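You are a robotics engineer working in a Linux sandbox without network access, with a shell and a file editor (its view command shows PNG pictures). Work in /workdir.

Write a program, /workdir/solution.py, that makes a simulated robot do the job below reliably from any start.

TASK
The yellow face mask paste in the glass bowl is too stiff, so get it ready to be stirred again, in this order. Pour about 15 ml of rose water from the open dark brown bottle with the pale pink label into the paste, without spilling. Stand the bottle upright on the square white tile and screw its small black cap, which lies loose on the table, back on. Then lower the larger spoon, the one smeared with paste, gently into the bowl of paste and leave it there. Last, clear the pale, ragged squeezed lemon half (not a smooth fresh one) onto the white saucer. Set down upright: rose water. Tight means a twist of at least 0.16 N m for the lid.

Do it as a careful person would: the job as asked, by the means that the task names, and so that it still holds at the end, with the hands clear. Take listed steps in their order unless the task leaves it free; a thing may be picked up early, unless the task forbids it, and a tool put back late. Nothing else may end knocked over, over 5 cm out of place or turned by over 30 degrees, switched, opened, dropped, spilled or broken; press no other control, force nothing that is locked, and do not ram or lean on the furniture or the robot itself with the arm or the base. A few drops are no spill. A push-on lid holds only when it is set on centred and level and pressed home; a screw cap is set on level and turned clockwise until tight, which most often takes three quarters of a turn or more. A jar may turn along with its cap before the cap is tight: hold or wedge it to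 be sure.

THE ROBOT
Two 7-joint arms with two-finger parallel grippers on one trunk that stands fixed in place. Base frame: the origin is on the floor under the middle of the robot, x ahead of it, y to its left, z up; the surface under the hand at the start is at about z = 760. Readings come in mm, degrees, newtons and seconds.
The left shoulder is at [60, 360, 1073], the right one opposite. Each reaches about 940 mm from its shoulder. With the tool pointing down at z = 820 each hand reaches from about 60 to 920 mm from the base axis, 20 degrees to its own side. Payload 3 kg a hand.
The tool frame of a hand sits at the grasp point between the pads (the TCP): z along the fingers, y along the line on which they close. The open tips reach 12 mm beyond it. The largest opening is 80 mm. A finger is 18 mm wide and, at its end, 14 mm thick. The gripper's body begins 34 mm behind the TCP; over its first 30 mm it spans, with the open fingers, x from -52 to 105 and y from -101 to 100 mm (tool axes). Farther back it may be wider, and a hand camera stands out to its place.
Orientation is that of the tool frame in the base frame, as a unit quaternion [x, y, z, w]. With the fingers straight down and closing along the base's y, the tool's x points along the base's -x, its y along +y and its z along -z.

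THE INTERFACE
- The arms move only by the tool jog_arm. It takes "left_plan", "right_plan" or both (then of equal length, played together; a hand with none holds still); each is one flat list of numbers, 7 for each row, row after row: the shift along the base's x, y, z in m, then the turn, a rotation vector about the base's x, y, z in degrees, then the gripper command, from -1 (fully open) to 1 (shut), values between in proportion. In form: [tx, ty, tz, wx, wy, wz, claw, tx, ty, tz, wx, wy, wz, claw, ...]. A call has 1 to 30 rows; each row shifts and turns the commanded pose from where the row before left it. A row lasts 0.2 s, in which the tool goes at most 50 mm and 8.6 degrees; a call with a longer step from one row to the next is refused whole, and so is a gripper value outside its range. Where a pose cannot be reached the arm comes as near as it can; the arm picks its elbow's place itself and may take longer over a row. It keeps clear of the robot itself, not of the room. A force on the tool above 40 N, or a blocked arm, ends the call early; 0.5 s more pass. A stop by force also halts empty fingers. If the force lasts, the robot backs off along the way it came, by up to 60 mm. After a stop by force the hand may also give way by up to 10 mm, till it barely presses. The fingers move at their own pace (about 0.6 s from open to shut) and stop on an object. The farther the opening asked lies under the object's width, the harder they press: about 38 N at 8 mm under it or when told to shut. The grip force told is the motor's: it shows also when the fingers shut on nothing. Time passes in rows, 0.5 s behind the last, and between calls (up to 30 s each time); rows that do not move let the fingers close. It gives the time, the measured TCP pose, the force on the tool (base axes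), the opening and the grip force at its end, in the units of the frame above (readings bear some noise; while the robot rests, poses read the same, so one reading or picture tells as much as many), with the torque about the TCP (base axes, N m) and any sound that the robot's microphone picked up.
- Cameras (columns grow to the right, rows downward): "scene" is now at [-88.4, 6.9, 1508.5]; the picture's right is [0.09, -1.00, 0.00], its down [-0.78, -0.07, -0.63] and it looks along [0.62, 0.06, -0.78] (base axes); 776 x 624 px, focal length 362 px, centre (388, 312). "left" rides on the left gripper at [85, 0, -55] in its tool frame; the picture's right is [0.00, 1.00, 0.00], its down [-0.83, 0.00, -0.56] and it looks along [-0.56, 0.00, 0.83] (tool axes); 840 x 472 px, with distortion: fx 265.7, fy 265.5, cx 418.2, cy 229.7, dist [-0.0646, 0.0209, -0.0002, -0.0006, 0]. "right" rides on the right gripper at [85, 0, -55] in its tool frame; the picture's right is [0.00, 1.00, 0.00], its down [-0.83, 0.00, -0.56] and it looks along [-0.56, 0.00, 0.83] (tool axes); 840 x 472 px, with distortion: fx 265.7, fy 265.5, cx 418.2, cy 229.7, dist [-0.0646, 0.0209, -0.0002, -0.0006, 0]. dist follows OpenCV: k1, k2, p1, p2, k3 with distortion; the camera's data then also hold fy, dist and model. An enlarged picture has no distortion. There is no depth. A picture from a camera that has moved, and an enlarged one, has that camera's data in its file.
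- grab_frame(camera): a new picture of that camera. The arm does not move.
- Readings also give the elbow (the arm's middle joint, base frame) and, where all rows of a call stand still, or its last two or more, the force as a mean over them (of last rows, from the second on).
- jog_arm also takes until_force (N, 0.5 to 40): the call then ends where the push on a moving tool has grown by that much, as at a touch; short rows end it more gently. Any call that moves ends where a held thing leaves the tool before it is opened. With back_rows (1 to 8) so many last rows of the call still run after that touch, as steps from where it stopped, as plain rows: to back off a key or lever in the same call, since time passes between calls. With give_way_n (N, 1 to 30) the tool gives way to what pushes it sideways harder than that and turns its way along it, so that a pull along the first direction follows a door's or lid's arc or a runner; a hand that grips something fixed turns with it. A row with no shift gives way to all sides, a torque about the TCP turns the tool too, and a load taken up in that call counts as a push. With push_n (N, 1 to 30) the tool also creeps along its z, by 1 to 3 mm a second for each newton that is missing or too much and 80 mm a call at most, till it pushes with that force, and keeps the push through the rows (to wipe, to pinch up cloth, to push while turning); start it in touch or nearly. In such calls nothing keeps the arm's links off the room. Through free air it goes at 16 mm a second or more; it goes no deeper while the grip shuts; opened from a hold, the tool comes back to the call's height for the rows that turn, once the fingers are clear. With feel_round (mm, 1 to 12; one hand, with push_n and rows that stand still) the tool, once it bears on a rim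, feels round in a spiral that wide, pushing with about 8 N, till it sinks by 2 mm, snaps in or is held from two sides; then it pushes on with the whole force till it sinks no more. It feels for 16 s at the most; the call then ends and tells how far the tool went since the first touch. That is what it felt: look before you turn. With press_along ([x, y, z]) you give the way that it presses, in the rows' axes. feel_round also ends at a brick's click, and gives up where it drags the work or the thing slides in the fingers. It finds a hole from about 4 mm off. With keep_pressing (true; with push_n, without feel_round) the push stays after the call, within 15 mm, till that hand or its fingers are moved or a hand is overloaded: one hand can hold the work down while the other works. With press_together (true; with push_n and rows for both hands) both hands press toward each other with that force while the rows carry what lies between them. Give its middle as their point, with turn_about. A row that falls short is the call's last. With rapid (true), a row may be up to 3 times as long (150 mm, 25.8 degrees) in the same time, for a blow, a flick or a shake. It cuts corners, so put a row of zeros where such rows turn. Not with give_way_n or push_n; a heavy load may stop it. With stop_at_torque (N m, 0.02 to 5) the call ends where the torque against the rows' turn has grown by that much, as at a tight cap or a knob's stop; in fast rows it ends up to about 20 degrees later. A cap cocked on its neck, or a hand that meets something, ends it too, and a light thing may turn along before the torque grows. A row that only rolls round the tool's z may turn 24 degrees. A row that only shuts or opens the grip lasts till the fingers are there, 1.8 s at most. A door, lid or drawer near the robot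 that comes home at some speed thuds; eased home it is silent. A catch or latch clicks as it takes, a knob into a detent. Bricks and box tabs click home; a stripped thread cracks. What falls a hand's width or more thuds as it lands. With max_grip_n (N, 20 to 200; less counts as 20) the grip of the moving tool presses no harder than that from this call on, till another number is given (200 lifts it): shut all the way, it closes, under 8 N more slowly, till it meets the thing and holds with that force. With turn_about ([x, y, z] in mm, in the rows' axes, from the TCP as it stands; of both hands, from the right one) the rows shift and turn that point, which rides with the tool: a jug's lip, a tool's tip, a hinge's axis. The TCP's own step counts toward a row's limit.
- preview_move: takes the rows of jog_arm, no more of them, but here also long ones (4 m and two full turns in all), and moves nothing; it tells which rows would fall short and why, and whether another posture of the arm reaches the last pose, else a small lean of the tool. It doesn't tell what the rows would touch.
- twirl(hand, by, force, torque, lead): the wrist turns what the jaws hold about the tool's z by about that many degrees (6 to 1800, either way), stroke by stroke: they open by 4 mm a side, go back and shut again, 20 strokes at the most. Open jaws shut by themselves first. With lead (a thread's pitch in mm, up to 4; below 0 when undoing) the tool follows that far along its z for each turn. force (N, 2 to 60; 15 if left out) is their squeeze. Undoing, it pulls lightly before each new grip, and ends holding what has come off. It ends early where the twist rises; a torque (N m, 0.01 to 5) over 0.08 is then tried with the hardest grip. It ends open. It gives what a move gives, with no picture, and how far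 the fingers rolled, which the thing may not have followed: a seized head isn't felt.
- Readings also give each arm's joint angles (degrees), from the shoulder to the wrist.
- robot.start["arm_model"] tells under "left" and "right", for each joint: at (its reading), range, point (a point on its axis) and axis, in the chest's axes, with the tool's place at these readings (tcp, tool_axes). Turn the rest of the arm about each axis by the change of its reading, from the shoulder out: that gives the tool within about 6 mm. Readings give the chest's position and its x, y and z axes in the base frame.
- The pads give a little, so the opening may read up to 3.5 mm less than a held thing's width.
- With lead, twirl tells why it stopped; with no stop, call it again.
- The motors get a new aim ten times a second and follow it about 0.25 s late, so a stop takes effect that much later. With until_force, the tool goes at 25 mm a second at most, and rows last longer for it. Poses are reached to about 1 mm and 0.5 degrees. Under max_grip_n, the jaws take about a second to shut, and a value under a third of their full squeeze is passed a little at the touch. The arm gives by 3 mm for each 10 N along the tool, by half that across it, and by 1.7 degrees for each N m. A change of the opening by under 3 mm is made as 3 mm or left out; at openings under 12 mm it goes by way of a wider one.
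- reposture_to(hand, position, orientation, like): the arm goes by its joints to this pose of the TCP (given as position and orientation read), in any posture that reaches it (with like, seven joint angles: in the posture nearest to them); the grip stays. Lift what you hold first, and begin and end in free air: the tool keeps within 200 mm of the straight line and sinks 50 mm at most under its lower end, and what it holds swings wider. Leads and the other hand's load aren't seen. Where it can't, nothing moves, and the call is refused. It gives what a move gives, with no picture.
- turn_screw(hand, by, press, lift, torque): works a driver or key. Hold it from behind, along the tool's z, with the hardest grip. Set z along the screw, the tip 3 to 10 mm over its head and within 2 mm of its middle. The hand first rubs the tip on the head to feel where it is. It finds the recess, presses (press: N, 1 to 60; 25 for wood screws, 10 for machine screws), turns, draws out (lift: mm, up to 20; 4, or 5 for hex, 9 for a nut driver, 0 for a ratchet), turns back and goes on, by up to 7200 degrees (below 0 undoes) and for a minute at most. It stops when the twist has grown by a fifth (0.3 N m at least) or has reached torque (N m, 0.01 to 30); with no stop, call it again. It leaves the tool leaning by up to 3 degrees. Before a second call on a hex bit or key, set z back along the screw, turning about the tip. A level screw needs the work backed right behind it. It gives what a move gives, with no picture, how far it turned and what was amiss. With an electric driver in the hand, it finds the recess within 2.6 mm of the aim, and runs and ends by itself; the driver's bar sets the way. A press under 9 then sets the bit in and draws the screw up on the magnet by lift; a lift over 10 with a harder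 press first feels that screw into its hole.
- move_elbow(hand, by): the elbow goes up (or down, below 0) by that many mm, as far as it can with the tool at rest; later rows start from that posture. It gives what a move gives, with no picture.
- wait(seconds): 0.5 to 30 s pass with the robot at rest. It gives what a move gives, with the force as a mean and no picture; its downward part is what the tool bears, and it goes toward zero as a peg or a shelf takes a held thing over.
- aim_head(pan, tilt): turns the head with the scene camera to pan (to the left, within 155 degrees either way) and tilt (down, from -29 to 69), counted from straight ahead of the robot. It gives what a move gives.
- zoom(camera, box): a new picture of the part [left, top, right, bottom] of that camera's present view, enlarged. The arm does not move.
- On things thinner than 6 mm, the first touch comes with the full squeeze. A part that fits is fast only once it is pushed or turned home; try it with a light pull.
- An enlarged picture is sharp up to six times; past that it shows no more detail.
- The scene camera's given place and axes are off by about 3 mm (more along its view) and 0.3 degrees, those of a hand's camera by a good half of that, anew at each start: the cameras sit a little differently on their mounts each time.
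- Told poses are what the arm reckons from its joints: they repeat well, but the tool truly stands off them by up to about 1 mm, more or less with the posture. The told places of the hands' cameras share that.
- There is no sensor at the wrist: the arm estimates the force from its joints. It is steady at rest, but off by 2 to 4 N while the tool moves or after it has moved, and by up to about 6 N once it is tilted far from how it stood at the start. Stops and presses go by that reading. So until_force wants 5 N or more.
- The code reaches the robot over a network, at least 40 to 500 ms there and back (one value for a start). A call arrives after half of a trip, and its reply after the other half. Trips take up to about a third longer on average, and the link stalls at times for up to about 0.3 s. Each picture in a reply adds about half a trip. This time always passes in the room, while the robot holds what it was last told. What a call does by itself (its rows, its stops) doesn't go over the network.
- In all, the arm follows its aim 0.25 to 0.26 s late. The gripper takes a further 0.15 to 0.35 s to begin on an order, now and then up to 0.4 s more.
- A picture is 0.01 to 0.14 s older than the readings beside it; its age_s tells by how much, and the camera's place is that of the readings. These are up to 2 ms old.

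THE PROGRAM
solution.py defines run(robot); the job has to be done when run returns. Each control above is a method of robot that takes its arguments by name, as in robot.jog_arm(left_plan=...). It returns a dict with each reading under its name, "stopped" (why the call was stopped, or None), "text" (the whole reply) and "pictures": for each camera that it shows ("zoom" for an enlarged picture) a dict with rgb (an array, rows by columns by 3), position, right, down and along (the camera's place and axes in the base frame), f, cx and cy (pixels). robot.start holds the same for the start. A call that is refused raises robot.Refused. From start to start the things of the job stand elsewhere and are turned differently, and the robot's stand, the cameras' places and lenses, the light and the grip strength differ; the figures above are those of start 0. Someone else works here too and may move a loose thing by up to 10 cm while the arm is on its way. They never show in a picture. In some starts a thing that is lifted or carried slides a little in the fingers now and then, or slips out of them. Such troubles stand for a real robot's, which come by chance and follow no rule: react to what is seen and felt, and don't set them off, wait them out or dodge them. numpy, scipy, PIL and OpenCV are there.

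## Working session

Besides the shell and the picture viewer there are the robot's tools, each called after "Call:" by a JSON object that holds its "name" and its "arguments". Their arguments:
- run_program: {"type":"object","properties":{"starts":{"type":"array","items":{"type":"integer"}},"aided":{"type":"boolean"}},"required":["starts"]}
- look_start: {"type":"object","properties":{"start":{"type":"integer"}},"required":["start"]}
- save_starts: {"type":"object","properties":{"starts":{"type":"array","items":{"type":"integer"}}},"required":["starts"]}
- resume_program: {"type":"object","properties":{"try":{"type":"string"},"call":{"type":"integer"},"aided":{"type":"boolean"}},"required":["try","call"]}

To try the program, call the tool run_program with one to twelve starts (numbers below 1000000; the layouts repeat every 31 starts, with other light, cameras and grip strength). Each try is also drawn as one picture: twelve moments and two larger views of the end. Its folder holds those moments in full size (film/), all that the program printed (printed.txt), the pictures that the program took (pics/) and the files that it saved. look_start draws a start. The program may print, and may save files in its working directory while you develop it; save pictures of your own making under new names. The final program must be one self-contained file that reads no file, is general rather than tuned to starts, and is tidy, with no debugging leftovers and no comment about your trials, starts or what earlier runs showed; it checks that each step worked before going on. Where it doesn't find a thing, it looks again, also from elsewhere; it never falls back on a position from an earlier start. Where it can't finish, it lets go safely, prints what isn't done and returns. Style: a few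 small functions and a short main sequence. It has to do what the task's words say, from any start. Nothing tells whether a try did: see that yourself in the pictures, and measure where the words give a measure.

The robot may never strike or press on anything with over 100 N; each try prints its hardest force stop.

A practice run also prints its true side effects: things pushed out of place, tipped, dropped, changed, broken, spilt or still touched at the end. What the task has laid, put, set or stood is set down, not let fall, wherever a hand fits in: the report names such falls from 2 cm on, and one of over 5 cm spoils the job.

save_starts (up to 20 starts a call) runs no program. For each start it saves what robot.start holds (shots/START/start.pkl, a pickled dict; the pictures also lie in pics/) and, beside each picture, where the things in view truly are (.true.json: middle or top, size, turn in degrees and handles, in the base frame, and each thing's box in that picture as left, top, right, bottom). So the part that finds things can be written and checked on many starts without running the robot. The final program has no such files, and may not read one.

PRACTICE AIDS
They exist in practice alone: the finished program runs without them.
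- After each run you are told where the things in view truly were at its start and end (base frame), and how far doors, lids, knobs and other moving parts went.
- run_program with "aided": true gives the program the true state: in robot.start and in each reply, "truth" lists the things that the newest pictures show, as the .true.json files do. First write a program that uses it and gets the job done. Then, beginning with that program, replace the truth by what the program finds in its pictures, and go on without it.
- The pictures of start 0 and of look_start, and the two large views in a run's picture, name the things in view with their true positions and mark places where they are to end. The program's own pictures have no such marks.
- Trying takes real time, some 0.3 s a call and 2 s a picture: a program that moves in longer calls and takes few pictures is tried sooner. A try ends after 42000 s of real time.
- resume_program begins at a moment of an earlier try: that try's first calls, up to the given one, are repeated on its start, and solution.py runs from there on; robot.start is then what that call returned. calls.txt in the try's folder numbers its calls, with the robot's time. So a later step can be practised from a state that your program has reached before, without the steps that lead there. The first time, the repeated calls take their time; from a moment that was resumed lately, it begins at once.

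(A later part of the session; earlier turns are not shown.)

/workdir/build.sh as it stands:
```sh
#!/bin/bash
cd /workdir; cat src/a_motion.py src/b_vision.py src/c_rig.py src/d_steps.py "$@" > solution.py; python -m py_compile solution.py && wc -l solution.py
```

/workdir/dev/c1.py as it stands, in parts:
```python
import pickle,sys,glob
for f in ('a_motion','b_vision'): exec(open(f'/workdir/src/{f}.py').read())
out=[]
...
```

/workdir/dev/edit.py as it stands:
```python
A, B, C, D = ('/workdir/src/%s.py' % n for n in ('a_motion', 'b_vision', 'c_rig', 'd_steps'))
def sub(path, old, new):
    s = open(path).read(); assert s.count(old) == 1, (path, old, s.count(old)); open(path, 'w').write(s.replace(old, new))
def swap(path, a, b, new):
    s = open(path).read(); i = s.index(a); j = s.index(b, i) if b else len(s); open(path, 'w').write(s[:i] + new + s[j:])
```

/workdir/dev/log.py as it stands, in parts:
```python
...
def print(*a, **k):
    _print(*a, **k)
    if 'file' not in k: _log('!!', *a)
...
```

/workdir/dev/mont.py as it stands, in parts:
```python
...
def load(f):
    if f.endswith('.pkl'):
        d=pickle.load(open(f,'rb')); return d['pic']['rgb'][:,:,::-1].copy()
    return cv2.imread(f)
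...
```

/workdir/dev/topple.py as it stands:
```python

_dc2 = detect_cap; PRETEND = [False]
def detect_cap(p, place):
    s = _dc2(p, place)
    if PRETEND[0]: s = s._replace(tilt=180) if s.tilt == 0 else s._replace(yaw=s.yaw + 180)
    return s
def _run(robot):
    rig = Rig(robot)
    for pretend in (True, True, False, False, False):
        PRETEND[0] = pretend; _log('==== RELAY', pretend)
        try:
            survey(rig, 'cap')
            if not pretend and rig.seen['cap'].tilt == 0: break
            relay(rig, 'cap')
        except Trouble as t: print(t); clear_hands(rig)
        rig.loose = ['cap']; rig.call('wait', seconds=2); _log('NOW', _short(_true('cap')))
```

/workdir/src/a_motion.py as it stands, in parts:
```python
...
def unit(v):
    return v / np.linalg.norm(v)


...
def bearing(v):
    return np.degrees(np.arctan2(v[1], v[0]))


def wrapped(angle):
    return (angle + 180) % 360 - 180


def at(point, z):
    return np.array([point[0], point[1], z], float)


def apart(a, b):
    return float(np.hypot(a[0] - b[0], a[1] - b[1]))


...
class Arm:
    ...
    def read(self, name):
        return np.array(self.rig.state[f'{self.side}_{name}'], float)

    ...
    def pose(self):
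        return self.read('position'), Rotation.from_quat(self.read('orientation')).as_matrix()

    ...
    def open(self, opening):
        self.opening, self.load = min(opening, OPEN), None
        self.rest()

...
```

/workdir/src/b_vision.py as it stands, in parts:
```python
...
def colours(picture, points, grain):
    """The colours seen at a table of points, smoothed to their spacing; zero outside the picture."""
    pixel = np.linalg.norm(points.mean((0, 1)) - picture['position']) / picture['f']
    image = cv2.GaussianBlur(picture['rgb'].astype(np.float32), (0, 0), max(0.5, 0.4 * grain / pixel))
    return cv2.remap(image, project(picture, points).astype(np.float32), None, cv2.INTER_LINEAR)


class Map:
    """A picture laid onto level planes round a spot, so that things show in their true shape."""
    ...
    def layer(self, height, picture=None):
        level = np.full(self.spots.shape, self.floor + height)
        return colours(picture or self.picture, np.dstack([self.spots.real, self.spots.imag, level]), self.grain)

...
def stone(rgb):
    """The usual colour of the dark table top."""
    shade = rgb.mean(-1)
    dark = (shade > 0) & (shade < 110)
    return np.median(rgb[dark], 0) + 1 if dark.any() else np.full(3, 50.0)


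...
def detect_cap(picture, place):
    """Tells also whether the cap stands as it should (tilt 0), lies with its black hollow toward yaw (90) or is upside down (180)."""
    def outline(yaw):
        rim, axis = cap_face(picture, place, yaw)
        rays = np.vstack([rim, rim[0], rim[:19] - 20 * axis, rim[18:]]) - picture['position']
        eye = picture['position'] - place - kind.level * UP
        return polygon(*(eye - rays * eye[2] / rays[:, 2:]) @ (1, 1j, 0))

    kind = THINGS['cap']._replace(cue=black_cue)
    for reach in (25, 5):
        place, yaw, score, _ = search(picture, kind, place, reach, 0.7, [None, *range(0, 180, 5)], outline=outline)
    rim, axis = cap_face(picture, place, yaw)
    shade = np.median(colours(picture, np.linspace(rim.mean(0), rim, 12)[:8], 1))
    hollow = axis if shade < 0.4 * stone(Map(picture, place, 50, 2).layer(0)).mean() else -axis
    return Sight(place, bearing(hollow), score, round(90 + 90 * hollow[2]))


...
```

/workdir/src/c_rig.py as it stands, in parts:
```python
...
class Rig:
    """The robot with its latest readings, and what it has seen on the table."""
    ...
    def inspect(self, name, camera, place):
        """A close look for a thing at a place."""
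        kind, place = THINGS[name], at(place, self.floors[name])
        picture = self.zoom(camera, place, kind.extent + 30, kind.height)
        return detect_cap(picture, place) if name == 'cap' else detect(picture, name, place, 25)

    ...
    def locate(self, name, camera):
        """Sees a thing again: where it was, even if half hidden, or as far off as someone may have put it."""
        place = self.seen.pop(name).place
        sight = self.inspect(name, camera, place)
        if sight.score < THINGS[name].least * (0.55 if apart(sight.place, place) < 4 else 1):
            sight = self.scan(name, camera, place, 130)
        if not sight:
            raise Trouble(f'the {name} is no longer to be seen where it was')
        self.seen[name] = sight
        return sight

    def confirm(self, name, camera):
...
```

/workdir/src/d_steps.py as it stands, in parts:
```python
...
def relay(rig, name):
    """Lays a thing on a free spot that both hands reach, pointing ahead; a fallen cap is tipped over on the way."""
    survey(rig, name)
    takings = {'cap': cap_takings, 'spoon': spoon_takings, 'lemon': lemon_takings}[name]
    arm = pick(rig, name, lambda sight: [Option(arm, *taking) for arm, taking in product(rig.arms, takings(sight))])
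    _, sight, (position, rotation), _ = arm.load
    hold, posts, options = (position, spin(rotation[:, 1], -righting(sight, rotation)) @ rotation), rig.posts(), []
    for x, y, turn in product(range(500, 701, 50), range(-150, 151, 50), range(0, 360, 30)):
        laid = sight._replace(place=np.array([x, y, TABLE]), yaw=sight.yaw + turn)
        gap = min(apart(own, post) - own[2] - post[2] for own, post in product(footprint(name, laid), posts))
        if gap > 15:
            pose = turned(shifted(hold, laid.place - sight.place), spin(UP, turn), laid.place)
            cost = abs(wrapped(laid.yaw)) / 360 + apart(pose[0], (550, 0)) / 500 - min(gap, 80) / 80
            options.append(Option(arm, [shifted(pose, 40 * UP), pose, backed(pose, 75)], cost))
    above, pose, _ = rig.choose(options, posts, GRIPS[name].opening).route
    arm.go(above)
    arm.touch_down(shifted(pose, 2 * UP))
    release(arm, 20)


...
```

View /workdir/m1.png

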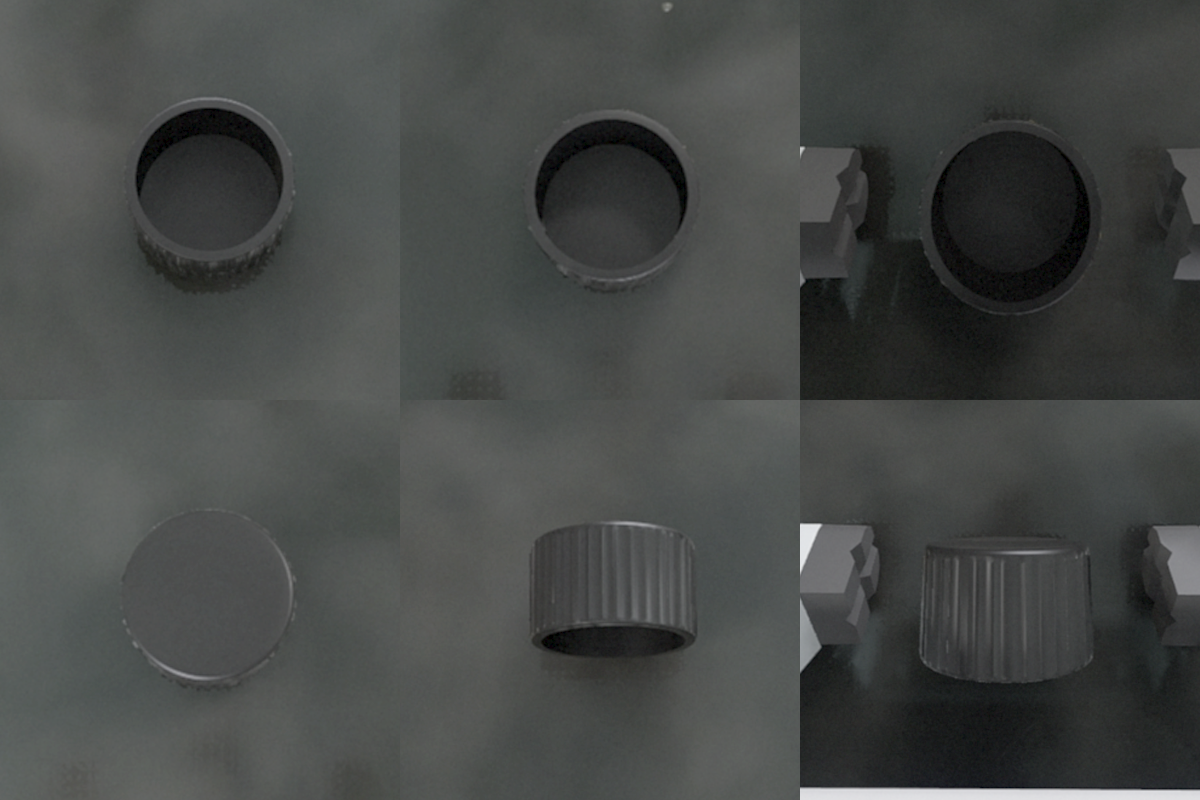

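```bash
cd /workdir && cat > /tmp/e.py <<'E'
exec(open('/workdir/dev/edit.py').read())
sub(B, "shade = np.median(colours(picture, np.linspace(rim.mean(0), rim, 12)[:8], 1))", "shade = np.percentile(colours(picture, np.linspace(rim.mean(0), rim, 17)[10:14], 1).mean(2), 20)")
sub(B, "if shade < 0.4 * stone", "if shade < 0.25 * stone")
sub(C, '''        place = self.seen.pop(name).place
        sight = self.inspect(name, camera, place)''', '''        place, yaw, _, tilt = self.seen.pop(name)
        sight = self.inspect(name, camera, place)''')
sub(C, '''        self.seen[name] = sight
        return sight
''', '''        if tilt == sight.tilt == 90:  # from above, the two ends of a lying cap look alike
            sight = sight._replace(yaw=yaw + wrapped(2 * (sight.yaw - yaw)) / 2)
        self.seen[name] = sight
        return sight
''')
sub(D, "cost = abs(wrapped(laid.yaw)) / 360 +", "ahead = laid.yaw if name == 'spoon' else bearing(pose[1][:, 2])\n            cost = abs(wrapped(ahead)) / 180 +")
sub('/workdir/dev/topple.py', "    for pretend in (True, True, False, False, False):", "    globals()['wrapped0'] = wrapped\n    for pretend in (True, True, False, False, False):")
s=open('/workdir/dev/topple.py').read()+'''
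_ch2 = Rig.choose
def _ch3(self, options, posts, opening):
    if PRETEND[0] and any(a.load for a in self.arms): options = [o._replace(cost=o.route[1][1][0, 2] * 2 + apart(o.route[1][0], (600, 0)) / 500) for o in options]
    return _ch2(self, options, posts, opening)
Rig.choose = _ch3
'''
open('/workdir/dev/topple.py','w').write(s)
E
python /tmp/e.py; ./build.sh dev/log.py dev/topple.py; cat > dev/c2.py <<'E'
import pickle,sys,glob,time
for f in ('a_motion','b_vision'): exec(open(f'/workdir/src/{f}.py').read().replace("    hollow = axis if", "    global RATIO; RATIO = shade / stone(Map(picture, place, 50, 2).layer(0)).mean(), axis @ unit(picture['position']-place)\n    hollow = axis if"))
rows={}
for pat in sys.argv[1:]:
  for f in sorted(glob.glob(pat)):
    d=pickle.load(open(f,'rb'))
    if d.get('reach',25)!=25 or 'cap' not in d['truth']: continue
    p=d['pic']; t=d['truth']['cap']; c=np.array(t['centre'],float); g=np.array(d.get('centre',at(c,760)))
    s=detect_cap(p,g); true=apart(g,c)<25 and c[2]<790
    rows.setdefault(('scene' if 'scene' in f else 'hand',t['tilt'] if true else 'false'),[]).append((s.score,apart(s.place,c),*RATIO,s.tilt,s.yaw,f[5:-4]))
for k,v in rows.items():
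    a=np.array([x[:6] for x in v]); print(k,len(v),*['%s %.2f..%.2f..%.2f'%(n,a[:,i].min(),np.median(a[:,i]),a[:,i].max()) for i,n in ((0,'score'),(1,'err'),(2,'ratio'))])
    for x in v:
        if k[1]!='false' and (x[0]<.45 or x[4]!=k[1] or k==('scene',90)): print('     ',np.round(x[:6],2).tolist(),x[6])
E
```

```text
1408 solution.py
```

Call:
{"name": "run_program", "arguments": {"starts": [99,100,102], "aided": true}}

```text
start 99: the program ran to its end; ended at 153 s after 108 calls; force stops 0; side effects: none; picture: runs/032_start99/film.png
truly, at the start (base frame, mm): rose water bottle middle [541.0, -176.0, 811.0], turned -89.0 degrees; glass mixing bowl middle [678.0, -199.0, 784.0], turned -128.0 degrees; white test tile middle [382.0, -220.0, 763.0], turned 179.0 degrees; dessert spoon middle [335.0, 196.0, 767.0], turned 97.0 degrees; squeezed lemon half middle [568.0, 25.0, 775.0]; saucer middle [768.0, 143.0, 770.0], turned -43.0 degrees; fresh lemon half middle [735.0, -455.0, 774.0]; teaspoon middle [435.0, -535.0, 767.0], turned 98.0 degrees; dial middle [415.0, 385.0, 808.0], turned to 0.0 degrees (shut 0.0, open 355.0); fresh lemon half middle [756.0, -545.0, 773.0]; lid middle [305.0, -555.0, 841.0], turned 110.0 degrees; lemon juicer middle [560.0, -650.0, 797.0], turned 120.0 degrees; empty glass bowl middle [575.0, 375.0, 784.0], turned 90.0 degrees; kitchen timer middle [415.0, 385.0, 777.0], turned 70.0 degrees; cornflour tub middle [305.0, -555.0, 801.0], turned 110.0 degrees; lid middle [425.0, -685.0, 829.0], turned 130.0 degrees
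truly, at the end (base frame, mm): rose water bottle middle [541.0, -176.0, 811.0], turned -89.0 degrees; glass mixing bowl middle [678.0, -199.0, 784.0], turned -128.0 degrees; white test tile middle [382.0, -220.0, 763.0], turned 179.0 degrees; dessert spoon middle [335.0, 196.0, 767.0], turned 97.0 degrees; squeezed lemon half middle [568.0, 25.0, 775.0]; lid middle [493.0, 141.0, 776.0], turned -90.0 degrees; empty glass bowl middle [575.0, 375.0, 784.0], turned 90.0 degrees; kitchen timer middle [415.0, 385.0, 777.0], turned 70.0 degrees; dial middle [415.0, 385.0, 808.0], turned to 0.0 degrees (shut 0.0, open 355.0); lid middle [305.0, -555.0, 841.0], turned 110.0 degrees; cornflour tub middle [305.0, -555.0, 801.0], turned 110.0 degrees; teaspoon middle [435.0, -535.0, 767.0], turned 98.0 degrees; lid middle [310.0, -675.0, 852.0], turned 125.0 degrees; small glass jar middle [565.0, 500.0, 803.0], turned 90.0 degrees; lid middle [565.0, 500.0, 842.0], turned 90.0 degrees; lid middle [425.0, -685.0, 829.0], turned 130.0 degrees
truly, parts that move: dial turns from 0 (shut) to 355 (open) degrees: 0 at the start, 0 to 0 on the way, 0 at the end; kitchen scale tare button slides from 0 (shut) to 2 (open) mm: -0 at the start, -0 to -0 on the way, -0 at the end
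the cap is no longer to be seen where it was
CRASH ceptions._ArrayMemoryError: Unable to allocate 91.1 GiB for an array with shape (78173, 78173) and data type complex128

start 100: the program ran to its end; ended at 183 s after 108 calls; force stops 0; side effects: none; picture: runs/032_start100/film.png
truly, at the start (base frame, mm): rose water bottle middle [657.0, -112.0, 811.0], turned -153.0 degrees; glass mixing bowl middle [861.0, -74.0, 784.0], turned 164.0 degrees; white test tile middle [616.0, -224.0, 763.0], turned 169.0 degrees; dessert spoon middle [534.0, 107.0, 767.0], turned 149.0 degrees; squeezed lemon half middle [718.0, 75.0, 775.0]; saucer middle [878.0, 250.0, 770.0], turned 118.0 degrees; dial middle [565.0, 435.0, 808.0], turned to 0.0 degrees (shut 0.0, open 355.0); lid middle [540.0, -40.0, 770.0], turned 90.0 degrees; kitchen timer middle [565.0, 435.0, 777.0], turned 70.0 degrees; empty glass bowl middle [725.0, 425.0, 784.0], turned 90.0 degrees; lid middle [455.0, -505.0, 841.0], turned 110.0 degrees; teaspoon middle [585.0, -485.0, 767.0], turned 98.0 degrees; cornflour tub middle [455.0, -505.0, 801.0], turned 110.0 degrees; lid middle [715.0, 550.0, 842.0], turned 90.0 degrees; small glass jar middle [715.0, 550.0, 803.0], turned 90.0 degrees
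truly, at the end (base frame, mm): rose water bottle middle [657.0, -112.0, 811.0], turned -153.0 degrees; glass mixing bowl middle [861.0, -74.0, 784.0], turned 164.0 degrees; white test tile middle [616.0, -224.0, 763.0], turned 169.0 degrees; dessert spoon middle [534.0, 107.0, 767.0], turned 149.0 degrees; squeezed lemon half middle [718.0, 75.0, 775.0]; saucer middle [878.0, 250.0, 770.0], turned 118.0 degrees; lid middle [545.0, 0.0, 776.0], turned 81.0 degrees; dial middle [565.0, 435.0, 808.0], turned to 0.0 degrees (shut 0.0, open 355.0); kitchen timer middle [565.0, 435.0, 777.0], turned 70.0 degrees; kitchen scale middle [515.0, 585.0, 769.0], turned 90.0 degrees; lid middle [715.0, 550.0, 842.0], turned 90.0 degrees
truly, parts that move: dial turns from 0 (shut) to 355 (open) degrees: 0 at the start, 0 to 0 on the way, 0 at the end; kitchen scale tare button slides from 0 (shut) to 2 (open) mm: -0 at the start, -0 to -0 on the way, -0 at the end
there is no free way for the hand
CRASH ptions._ArrayMemoryError: Unable to allocate 397. GiB for an array with shape (163191, 163191) and data type complex128

start 102: the program ran to its end; ended at 118 s after 80 calls; force stops 0; side effects: none; picture: runs/032_start102/film.png
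truly, at the start (base frame, mm): rose water bottle middle [557.0, -31.0, 811.0], turned -62.0 degrees; glass mixing bowl middle [852.0, -106.0, 784.0], turned -126.0 degrees; white test tile middle [475.0, -225.0, 763.0], turned 71.0 degrees; dessert spoon middle [433.0, 155.0, 767.0], turned -142.0 degrees; squeezed lemon half middle [618.0, 75.0, 775.0]; saucer middle [668.0, 268.0, 770.0], turned -10.0 degrees; teaspoon middle [485.0, -485.0, 767.0], turned 98.0 degrees; lid middle [355.0, -505.0, 841.0], turned 110.0 degrees; dial middle [465.0, 435.0, 808.0], turned to 0.0 degrees (shut 0.0, open 355.0); empty glass bowl middle [625.0, 425.0, 784.0], turned 90.0 degrees; fresh lemon half middle [785.0, -405.0, 774.0]; kitchen timer middle [465.0, 435.0, 777.0], turned 70.0 degrees; cornflour tub middle [355.0, -505.0, 801.0], turned 110.0 degrees; lid middle [440.0, -40.0, 770.0], turned 90.0 degrees; lid middle [615.0, 550.0, 842.0], turned 90.0 degrees; lid middle [475.0, -635.0, 829.0], turned 130.0 degrees
truly, at the end (base frame, mm): rose water bottle middle [557.0, -31.0, 811.0], turned -62.0 degrees; glass mixing bowl middle [852.0, -106.0, 784.0], turned -126.0 degrees; white test tile middle [475.0, -225.0, 763.0], turned 71.0 degrees; dessert spoon middle [433.0, 155.0, 767.0], turned -142.0 degrees; squeezed lemon half middle [618.0, 75.0, 775.0]; saucer middle [668.0, 268.0, 770.0], turned -10.0 degrees; lid middle [641.0, -49.0, 776.0], turned 141.0 degrees; fresh lemon half middle [785.0, -405.0, 774.0]; teaspoon middle [485.0, -485.0, 767.0], turned 98.0 degrees
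truly, parts that move: dial turns from 0 (shut) to 355 (open) degrees: 0 at the start, 0 to 0 on the way, 0 at the end; kitchen scale tare button slides from 0 (shut) to 2 (open) mm: -0 at the start, -0 to -0 on the way, -0 at the end
CRASH ceptions._ArrayMemoryError: Unable to allocate 53.5 GiB for an array with shape (59925, 59925) and data type complex128
```

```bash
cd /workdir && grep -hE "NOW|!!|heard" runs/032*/log.txt | cut -c8-90; python dev/c2.py 'runs/03[12]*/*cap_*.pkl'
```

```text
#49 NOW [545.0, 0.0, 776.0] yaw 81.0 tilt 90 z [753.0, 799.0]
#73 !! there is no free way for the hand
#85 NOW [545.0, 0.0, 776.0] yaw 81.0 tilt 90 z [753.0, 799.0]
#39 !! FALSE ALARM cap
#47 NOW [641.0, -49.0, 776.0] yaw 141.0 tilt 90 z [756.0, 797.0]
#53 NOW [493.0, 141.0, 776.0] yaw -90.0 tilt 89 z [760.0, 793.0]
#73 !! the cap is no longer to be seen where it was
#87 NOW [493.0, 141.0, 776.0] yaw -90.0 tilt 89 z [760.0, 793.0]
('scene', 0) 6 score 0.73..0.77..0.82 err 1.70..2.40..5.77 ratio 0.76..0.76..0.81
('hand', 0) 12 score 0.23..0.52..0.64 err 0.20..0.86..14.73 ratio 0.57..0.80..0.87
      [0.23, 14.73, 0.74, 0.25, 90.0, -120.0] 032_start102/039_cap_left
('scene', 90) 8 score 0.51..0.82..0.83 err 1.75..6.31..6.85 ratio 0.02..0.03..0.41
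      [0.8, 1.79, 0.04, 0.35, 90.0, 110.0] 031_start98/065_cap_scene
      [0.81, 1.75, 0.04, 0.35, 90.0, 110.0] 031_start98/069_cap_scene
      [0.83, 6.31, 0.02, 0.64, 90.0, 170.0] 032_start100/057_cap_scene
      [0.83, 6.31, 0.02, 0.64, 90.0, 170.0] 032_start100/062_cap_scene
      [0.83, 6.31, 0.02, 0.64, 90.0, 170.0] 032_start100/090_cap_scene
      [0.83, 6.3, 0.02, 0.64, 90.0, 170.0] 032_start100/095_cap_scene
      [0.51, 6.68, 0.41, 0.01, 90.0, 85.0] 032_start102/056_cap_scene
      [0.52, 6.85, 0.4, 0.01, 90.0, 85.0] 032_start102/063_cap_scene
('hand', 90) 11 score 0.37..0.65..0.83 err 0.93..1.24..6.68 ratio 0.09..0.15..0.84
      [0.38, 6.68, 0.1, 0.22, 90.0, 175.0] 032_start100/067_cap_left
      [0.38, 6.6, 0.1, 0.22, 90.0, 175.0] 032_start100/069_cap_left
      [0.37, 4.58, 0.09, 0.21, 90.0, 175.0] 032_start100/072_cap_left
('scene', 180) 6 score 0.84..0.88..0.88 err 2.02..2.25..2.33 ratio 0.03..0.03..0.04
('hand', 180) 12 score 0.61..0.68..0.76 err 0.96..2.45..4.15 ratio 0.07..0.11..0.17
('scene', 'false') 12 score 0.15..0.23..0.38 err 120.46..168.26..402.96 ratio 0.51..0.72..0.98
('hand', 'false') 5 score 0.22..0.32..0.52 err 97.59..109.15..125.81 ratio 0.46..0.92..1.22
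('scene', 89) 4 score 0.66..0.67..0.68 err 8.51..8.58..8.60 ratio 0.04..0.04..0.05
      [0.68, 8.6, 0.04, 0.6, 90.0, -180.0] 032_start99/059_cap_scene
      [0.66, 8.59, 0.04, 0.6, 90.0, -180.0] 032_start99/063_cap_scene
      [0.66, 8.51, 0.05, 0.58, 90.0, 175.0] 032_start99/091_cap_scene
      [0.68, 8.57, 0.04, 0.58, 90.0, 175.0] 032_start99/095_cap_scene
('hand', 89) 4 score 0.35..0.56..0.81 err 0.47..3.21..6.64 ratio 0.12..0.19..0.74
      [0.35, 5.6, 0.2, 0.01, 90.0, -90.0] 032_start99/068_cap_right
      [0.38, 6.64, 0.74, 0.01, 90.0, -85.0] 032_start99/070_cap_right
      [0.81, 0.47, 0.17, 0.57, 90.0, 0.0] 032_start99/100_cap_left
      [0.74, 0.82, 0.12, 0.84, 90.0, 5.0] 032_start99/103_cap_left
```

```bash
cd /workdir && cat build.sh && wc -l src/*.py && cat src/a_motion.py
```

```text
#!/bin/bash
cd /workdir; cat src/a_motion.py src/b_vision.py src/c_rig.py src/d_steps.py "$@" > solution.py; python -m py_compile solution.py && wc -l solution.py
  290 src/a_motion.py
  289 src/b_vision.py
  175 src/c_rig.py
  505 src/d_steps.py
 1259 total
"""Pours rose water into the paste, caps the bottle on the tile, lays the spoon in the bowl and clears the lemon.

Lengths are in mm and angles in degrees, in the base frame. A pose is (position, rotation matrix).
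"""
from collections import namedtuple
from itertools import product

import cv2
import numpy as np
from scipy import ndimage, optimize
from scipy.spatial.transform import Rotation

TABLE = 760.0
UP = np.array([0.0, 0.0, 1.0])
MIDDLE = np.array([640.0, 0.0, TABLE])
SAFE = TABLE + 200
OPEN = 80.0


class Trouble(Exception):
    """A step cannot be finished."""


class Blocked(Trouble):
    """No hand has a free way to do what is asked."""


# ---------------------------------------------------------------- geometry

def unit(v):
    return v / np.linalg.norm(v)


def heading(yaw):
    return np.array([np.cos(np.radians(yaw)), np.sin(np.radians(yaw)), 0.0])


def bearing(v):
    return np.degrees(np.arctan2(v[1], v[0]))


def wrapped(angle):
    return (angle + 180) % 360 - 180


def at(point, z):
    return np.array([point[0], point[1], z], float)


def apart(a, b):
    return float(np.hypot(a[0] - b[0], a[1] - b[1]))


def spin(axis, angle):
    return Rotation.from_rotvec(np.asarray(axis) * angle, degrees=True).as_matrix()


def tip(yaw, angle):
    """The turn that leans an upright thing toward yaw."""
    return spin(heading(yaw + 90), angle)


def aim(yaw, pitch):
    """Fingers toward yaw and pitched down, jaws level, the camera on the upper side."""
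    return tip(yaw, pitch) @ np.column_stack([UP, heading(yaw - 90), heading(yaw)])


def shifted(pose, shift):
    return pose[0] + shift, pose[1]


def backed(pose, distance):
    return shifted(pose, -distance * pose[1][:, 2])


def turned(pose, rotation, pivot):
    return pivot + rotation @ (pose[0] - pivot), rotation @ pose[1]


def raised(pose):
    return at(pose[0], max(pose[0][2], SAFE)), pose[1]


def difference(a, b):
    """The shift and the turn that lead from one pose to another."""
    return b[0] - a[0], Rotation.from_matrix(b[1] @ a[1].T).as_rotvec(degrees=True)


def balls(radius, *corners, step=20):
    """Spheres (x, y, z, radius) along the line between two corners."""
    a, b = np.array(corners[0], float), np.array(corners[-1], float)
    return [(*p, radius) for p in np.linspace(a, b, int(np.linalg.norm(b - a) / step) + 1)]


HAND = np.array(balls(19, (0, -84, -52), (0, 84, -52), step=14) + balls(25, (0, -76, -80), (0, 76, -80))
                + balls(22, (-36, 0, -64)) + balls(22, (93, 0, -66)) + balls(14, (35, 0, -92), (60, 0, -84))
                + balls(22, (0, -70, -125), (0, 70, -125), step=35) + balls(47, (0, 0, -140), (0, 0, -230), step=45))


def fingers(opening, with_bottle):
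    pairs = [(0, s * (opening / 2 + y), z, r) for s in (1, -1) for y, z, r in ((7, 2, 10), (9, -11, 11), (14, -24, 13))]
    return np.array(pairs + [(-30, 0, 12, 20) if with_bottle else pairs[0]])


# ---------------------------------------------------------------- arms

Load = namedtuple('Load', 'name sight origin width')


class Arm:
    """Moves one arm, and foresees with its joint model where the links would go."""

    def __init__(self, rig, side):
        start = rig.robot.start
        model, chest, axes = start['arm_model'][side], np.array(start['chest position']), np.array(start['chest axes'])
        self.rig, self.side, self.opening, self.load = rig, side, OPEN, None
        self.zero, self.limits = np.radians(model['at']), np.radians(model['range'])
        self.points, self.axes = np.array(model['point']) @ axes + chest, np.array(model['axis']) @ axes
        self.axes /= np.linalg.norm(self.axes, axis=1, keepdims=True)
        self.tool = np.array(model['tcp']) @ axes + chest, (np.array(model['tool_axes']) @ axes).T
        self.sign = 1 if side == 'left' else -1
        self.home, self.posture = (np.array([400.0, 440.0 * self.sign, 1120.0]), aim(180 - 25 * self.sign, 90)), None
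        self.camera_error = mounting_error(reframed(start['pictures'][side], *self.pose))

    def read(self, name):
        return np.array(self.rig.state[f'{self.side}_{name}'], float)

    @property
    def pose(self):
        return self.read('position'), Rotation.from_quat(self.read('orientation')).as_matrix()

    @property
    def joints(self):
        return np.radians(self.read('joint angles'))

    @property
    def width(self):
        return float(self.read('width'))

    @property
    def other(self):
        return self.rig.left if self is self.rig.right else self.rig.right

    @property
    def has_bottle(self):
        return self.load is not None and self.load.name == 'bottle'

    def rows(self, route, speed, swing):
        """Rows that go straight from pose to pose, by at most speed mm and swing degrees each."""
        rows = []
        for shift, turn in map(difference, [self.pose, *route], route):
            count = int(max(np.linalg.norm(shift) / speed, np.linalg.norm(turn) / swing)) + 1
            rows += [[*shift / count / 1000, *turn / count, 1 - 2 * self.opening / OPEN]] * count
        return rows

    def play(self, rows, control='jog_arm', **options):
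        return self.rig.call(control, **{self.side + '_plan': np.ravel(rows).tolist()}, **options)

    def move(self, *route, speed=35, swing=7):
        """Goes along a route and makes sure of the arrival."""
        rows = self.rows(route, speed, swing)
        for i in range(0, len(rows), 30):
            if self.play(rows[i:i + 30])['stopped']:
                raise Trouble(f'the {self.side} arm has {self.rig.state["stopped"]}')
        shift, turn = difference(self.pose, route[-1])
        if np.linalg.norm(shift) > 6 or np.linalg.norm(turn) > 4:
            raise Trouble(f'the {self.side} hand fell short of its aim')

    def go(self, pose, **pace):
        self.move(*self.way(pose), **pace)

    def go_home(self):
        """Moves out of the scene camera's view, and into a posture that leaves all joints room."""
        if np.linalg.norm(self.pose[0] - self.home[0]) > 5:
            self.move(raised(self.pose))
            if self.posture is None or self.load or self.foresee([[self.home]], self.rig.posts(), self.width, self.other.posture)[0] > 0.2:
                self.go(self.home, speed=45, swing=8)
        if self.posture is None:
            self.posture = self.joints
        if not self.load and (np.abs(self.joints - self.posture).max() > 0.6 or np.linalg.norm(self.pose[0] - self.home[0]) > 20):
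            self.rig.call('reposture_to', hand=self.side, position=self.home[0].tolist(),
                          orientation=Rotation.from_matrix(self.home[1]).as_quat().tolist(), like=np.degrees(self.posture).tolist())

    def touch_down(self, pose):
        """Lowers the hand slowly to a pose just under it, and stops where it bears on something."""
        for _ in range(2):
            self.play(self.rows([shifted(pose, -3 * UP)], 3, 2)[:30], until_force=5)
            if self.pose[0][2] < pose[0][2] + 3:
                return

    def rest(self, rows=1, **options):
        return self.play(self.rows([self.pose], 1, 1) * rows, **options)

    def open(self, opening):
        self.opening, self.load = min(opening, OPEN), None
        self.rest()

    def shut(self, grip):
        """Closes the jaws on a thing of known width."""
        before, self.opening = self.opening, 0.0
        self.rest(max_grip_n=grip.force)
        if not grip.narrowest < self.width < grip.widest:
            self.open(before)
            raise Trouble(f'the {self.side} hand has missed its grip')

    def winding(self, pose):
        """The hand's turn about the vertical, counted on the side that the wrist can turn to."""
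        m = pose[1] @ aim(0, 90).T
        middle = bearing(pose[0] - self.points[0]) + 180 - 33 * self.sign
        return middle + wrapped(bearing([m[0, 0] + m[1, 1], m[1, 0] - m[0, 1]]) - middle)

    def way(self, goal, start=None):
        """Poses that lead over everything on the table to a goal. A wide turn is made at middle reach with the fingers down."""
        a, b = raised(start or self.pose), raised(goal)
        yaws = np.linspace(self.winding(a), self.winding(b), 3)
        if self.has_bottle or np.ptp(yaws) < 45:
            return [a, a, b, b, b, goal]
        spots = np.linspace(a[0], b[0], 5)[1:4]
        outward = (spots - self.points[0]) * (1, 1, 0)
        reach = np.linalg.norm(outward, axis=1, keepdims=True)
        spots += outward * (reach.clip(380, 680) / reach - 1)
        return [a, *((spot, aim(yaw, 90)) for spot, yaw in zip(spots, yaws)), b, goal]

    def forward(self, q):
        """Tool position, tool axes, joint points and joint axes for each row of joint angles."""
        turns = Rotation.from_rotvec(((q - self.zero)[..., None] * self.axes).reshape(-1, 3)).as_matrix().reshape(-1, 7, 3, 3)
        rot, shift, points, axes = np.tile(np.eye(3), (len(q), 1, 1)), np.zeros((len(q), 3)), [], []
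        for i in range(7):
            points.append(rot @ self.points[i] + shift)
            axes.append(rot @ self.axes[i])
            rot = rot @ turns[:, i]
            shift = points[-1] - rot @ self.points[i]
        return rot @ self.tool[0] + shift, rot @ self.tool[1], np.stack(points, 1), np.stack(axes, 1)

    def solve(self, q, position, rotation):
        """Least-motion joint angles for nearby poses, and by how far each is missed."""
        for _ in range(4):
            p, r, points, axes = self.forward(q)
            error = np.hstack([(position - p) / 300, Rotation.from_matrix(rotation @ r.mT).as_rotvec()])
            jacobian = np.concatenate([np.cross(axes, p[:, None] - points) / 300, axes], 2)
            step = (jacobian @ np.linalg.solve(jacobian.mT @ jacobian + 1e-3 * np.eye(6), error[..., None]))[..., 0]
            q = np.clip(q + np.clip(step, -0.4, 0.4), *self.limits.T)
        return q, 300 * np.linalg.norm(error, axis=1)

    def body(self, q, opening):
        """Spheres that cover fingers, hand, wrist and forearm, for each row of joint angles."""
        p, r, points, _ = self.forward(q)
        parts = np.vstack([fingers(opening, self.has_bottle), HAND])
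        forearm = [points[:, 4] + (points[:, 3] - points[:, 4]) * k for k in np.linspace(0, 1, 7)]
        centres = np.concatenate([p[:, None] + parts[:, :3] @ r.mT, np.stack(forearm, 1)], 1)
        return centres, np.r_[parts[:, 3], np.full(7, 62.0)]

    def foresee(self, routes, posts, opening, partner=None):
        """Rates routes of equally many poses, and tells the joint angles at their ends.

        The rating is 1 with ample margin to joint limits, table, posts and the other arm (at the partner angles, if given), and below 0 if blocked.
        """
        q = np.tile(self.joints, (len(routes), 1))
        p, r = self.forward(q)[:2]
        others, radii = self.other.body(np.atleast_2d(self.other.joints if partner is None else partner), self.other.width)
        rating, padded = np.ones(len(routes)), radii + 20 * (radii > 40)
        for poses in zip(*(self.way(route[0]) + route[1:] for route in routes)):
            shift = np.array([pose[0] for pose in poses]) - p
            turn = Rotation.from_matrix(np.array([pose[1] for pose in poses]) @ r.mT).as_rotvec()
            count = int(max(np.linalg.norm(shift, axis=1).max() / 50, np.linalg.norm(turn, axis=1).max() / 0.25)) + 1
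            for _ in range(count):
                p, r = p + shift / count, Rotation.from_rotvec(turn / count).as_matrix() @ r
                q, miss = self.solve(q, p, r)
                centres, radii = self.body(q, opening)
                free = np.minimum(q - self.limits[:, 0], self.limits[:, 1] - q).min(1)
                gaps = np.linalg.norm(centres[:, :, None] - others[:, None], axis=3) - padded - padded[:, None]
                rating = np.min([rating, np.degrees(np.minimum(free, q[:, 3] - 0.7)) / 20, 1.5 - miss / 2,
                                 room(centres, radii, posts) / 20, gaps.min((1, 2)) / 10], 0)
        return rating, q

    def reaches(self, route):
        rows = self.rows(self.way(route[0]) + route[1:], 1000, 170)
        return 'fall short' not in self.play(rows[:30], 'preview_move')['text']


def room(centres, radii, posts):
    """The least gap of each set of spheres to the table (fingers apart) and to posts (x, y, radius, top)."""
    gaps = np.where(np.arange(len(radii)) < 7, 99, 2 * (centres[..., 2] - radii - TABLE))
    x, y, radius, top = np.array([*posts, (0, 0, 0, 0)], np.float32).T
    low = centres[..., 2] - radii < top.max() + 20
    near, size = centres[low].astype(np.float32), np.broadcast_to(radii, low.shape)[low]
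    beside, above = np.hypot(near[:, :1] - x, near[:, 1:2] - y) - radius, near[:, 2:] - top
    distance = np.hypot(np.maximum(beside, 0), np.maximum(above, 0)) + np.minimum(np.maximum(beside, above), 0)
    gaps[low] = np.minimum(gaps[low], distance.min(1) - size)
    return gaps.min(1)
```

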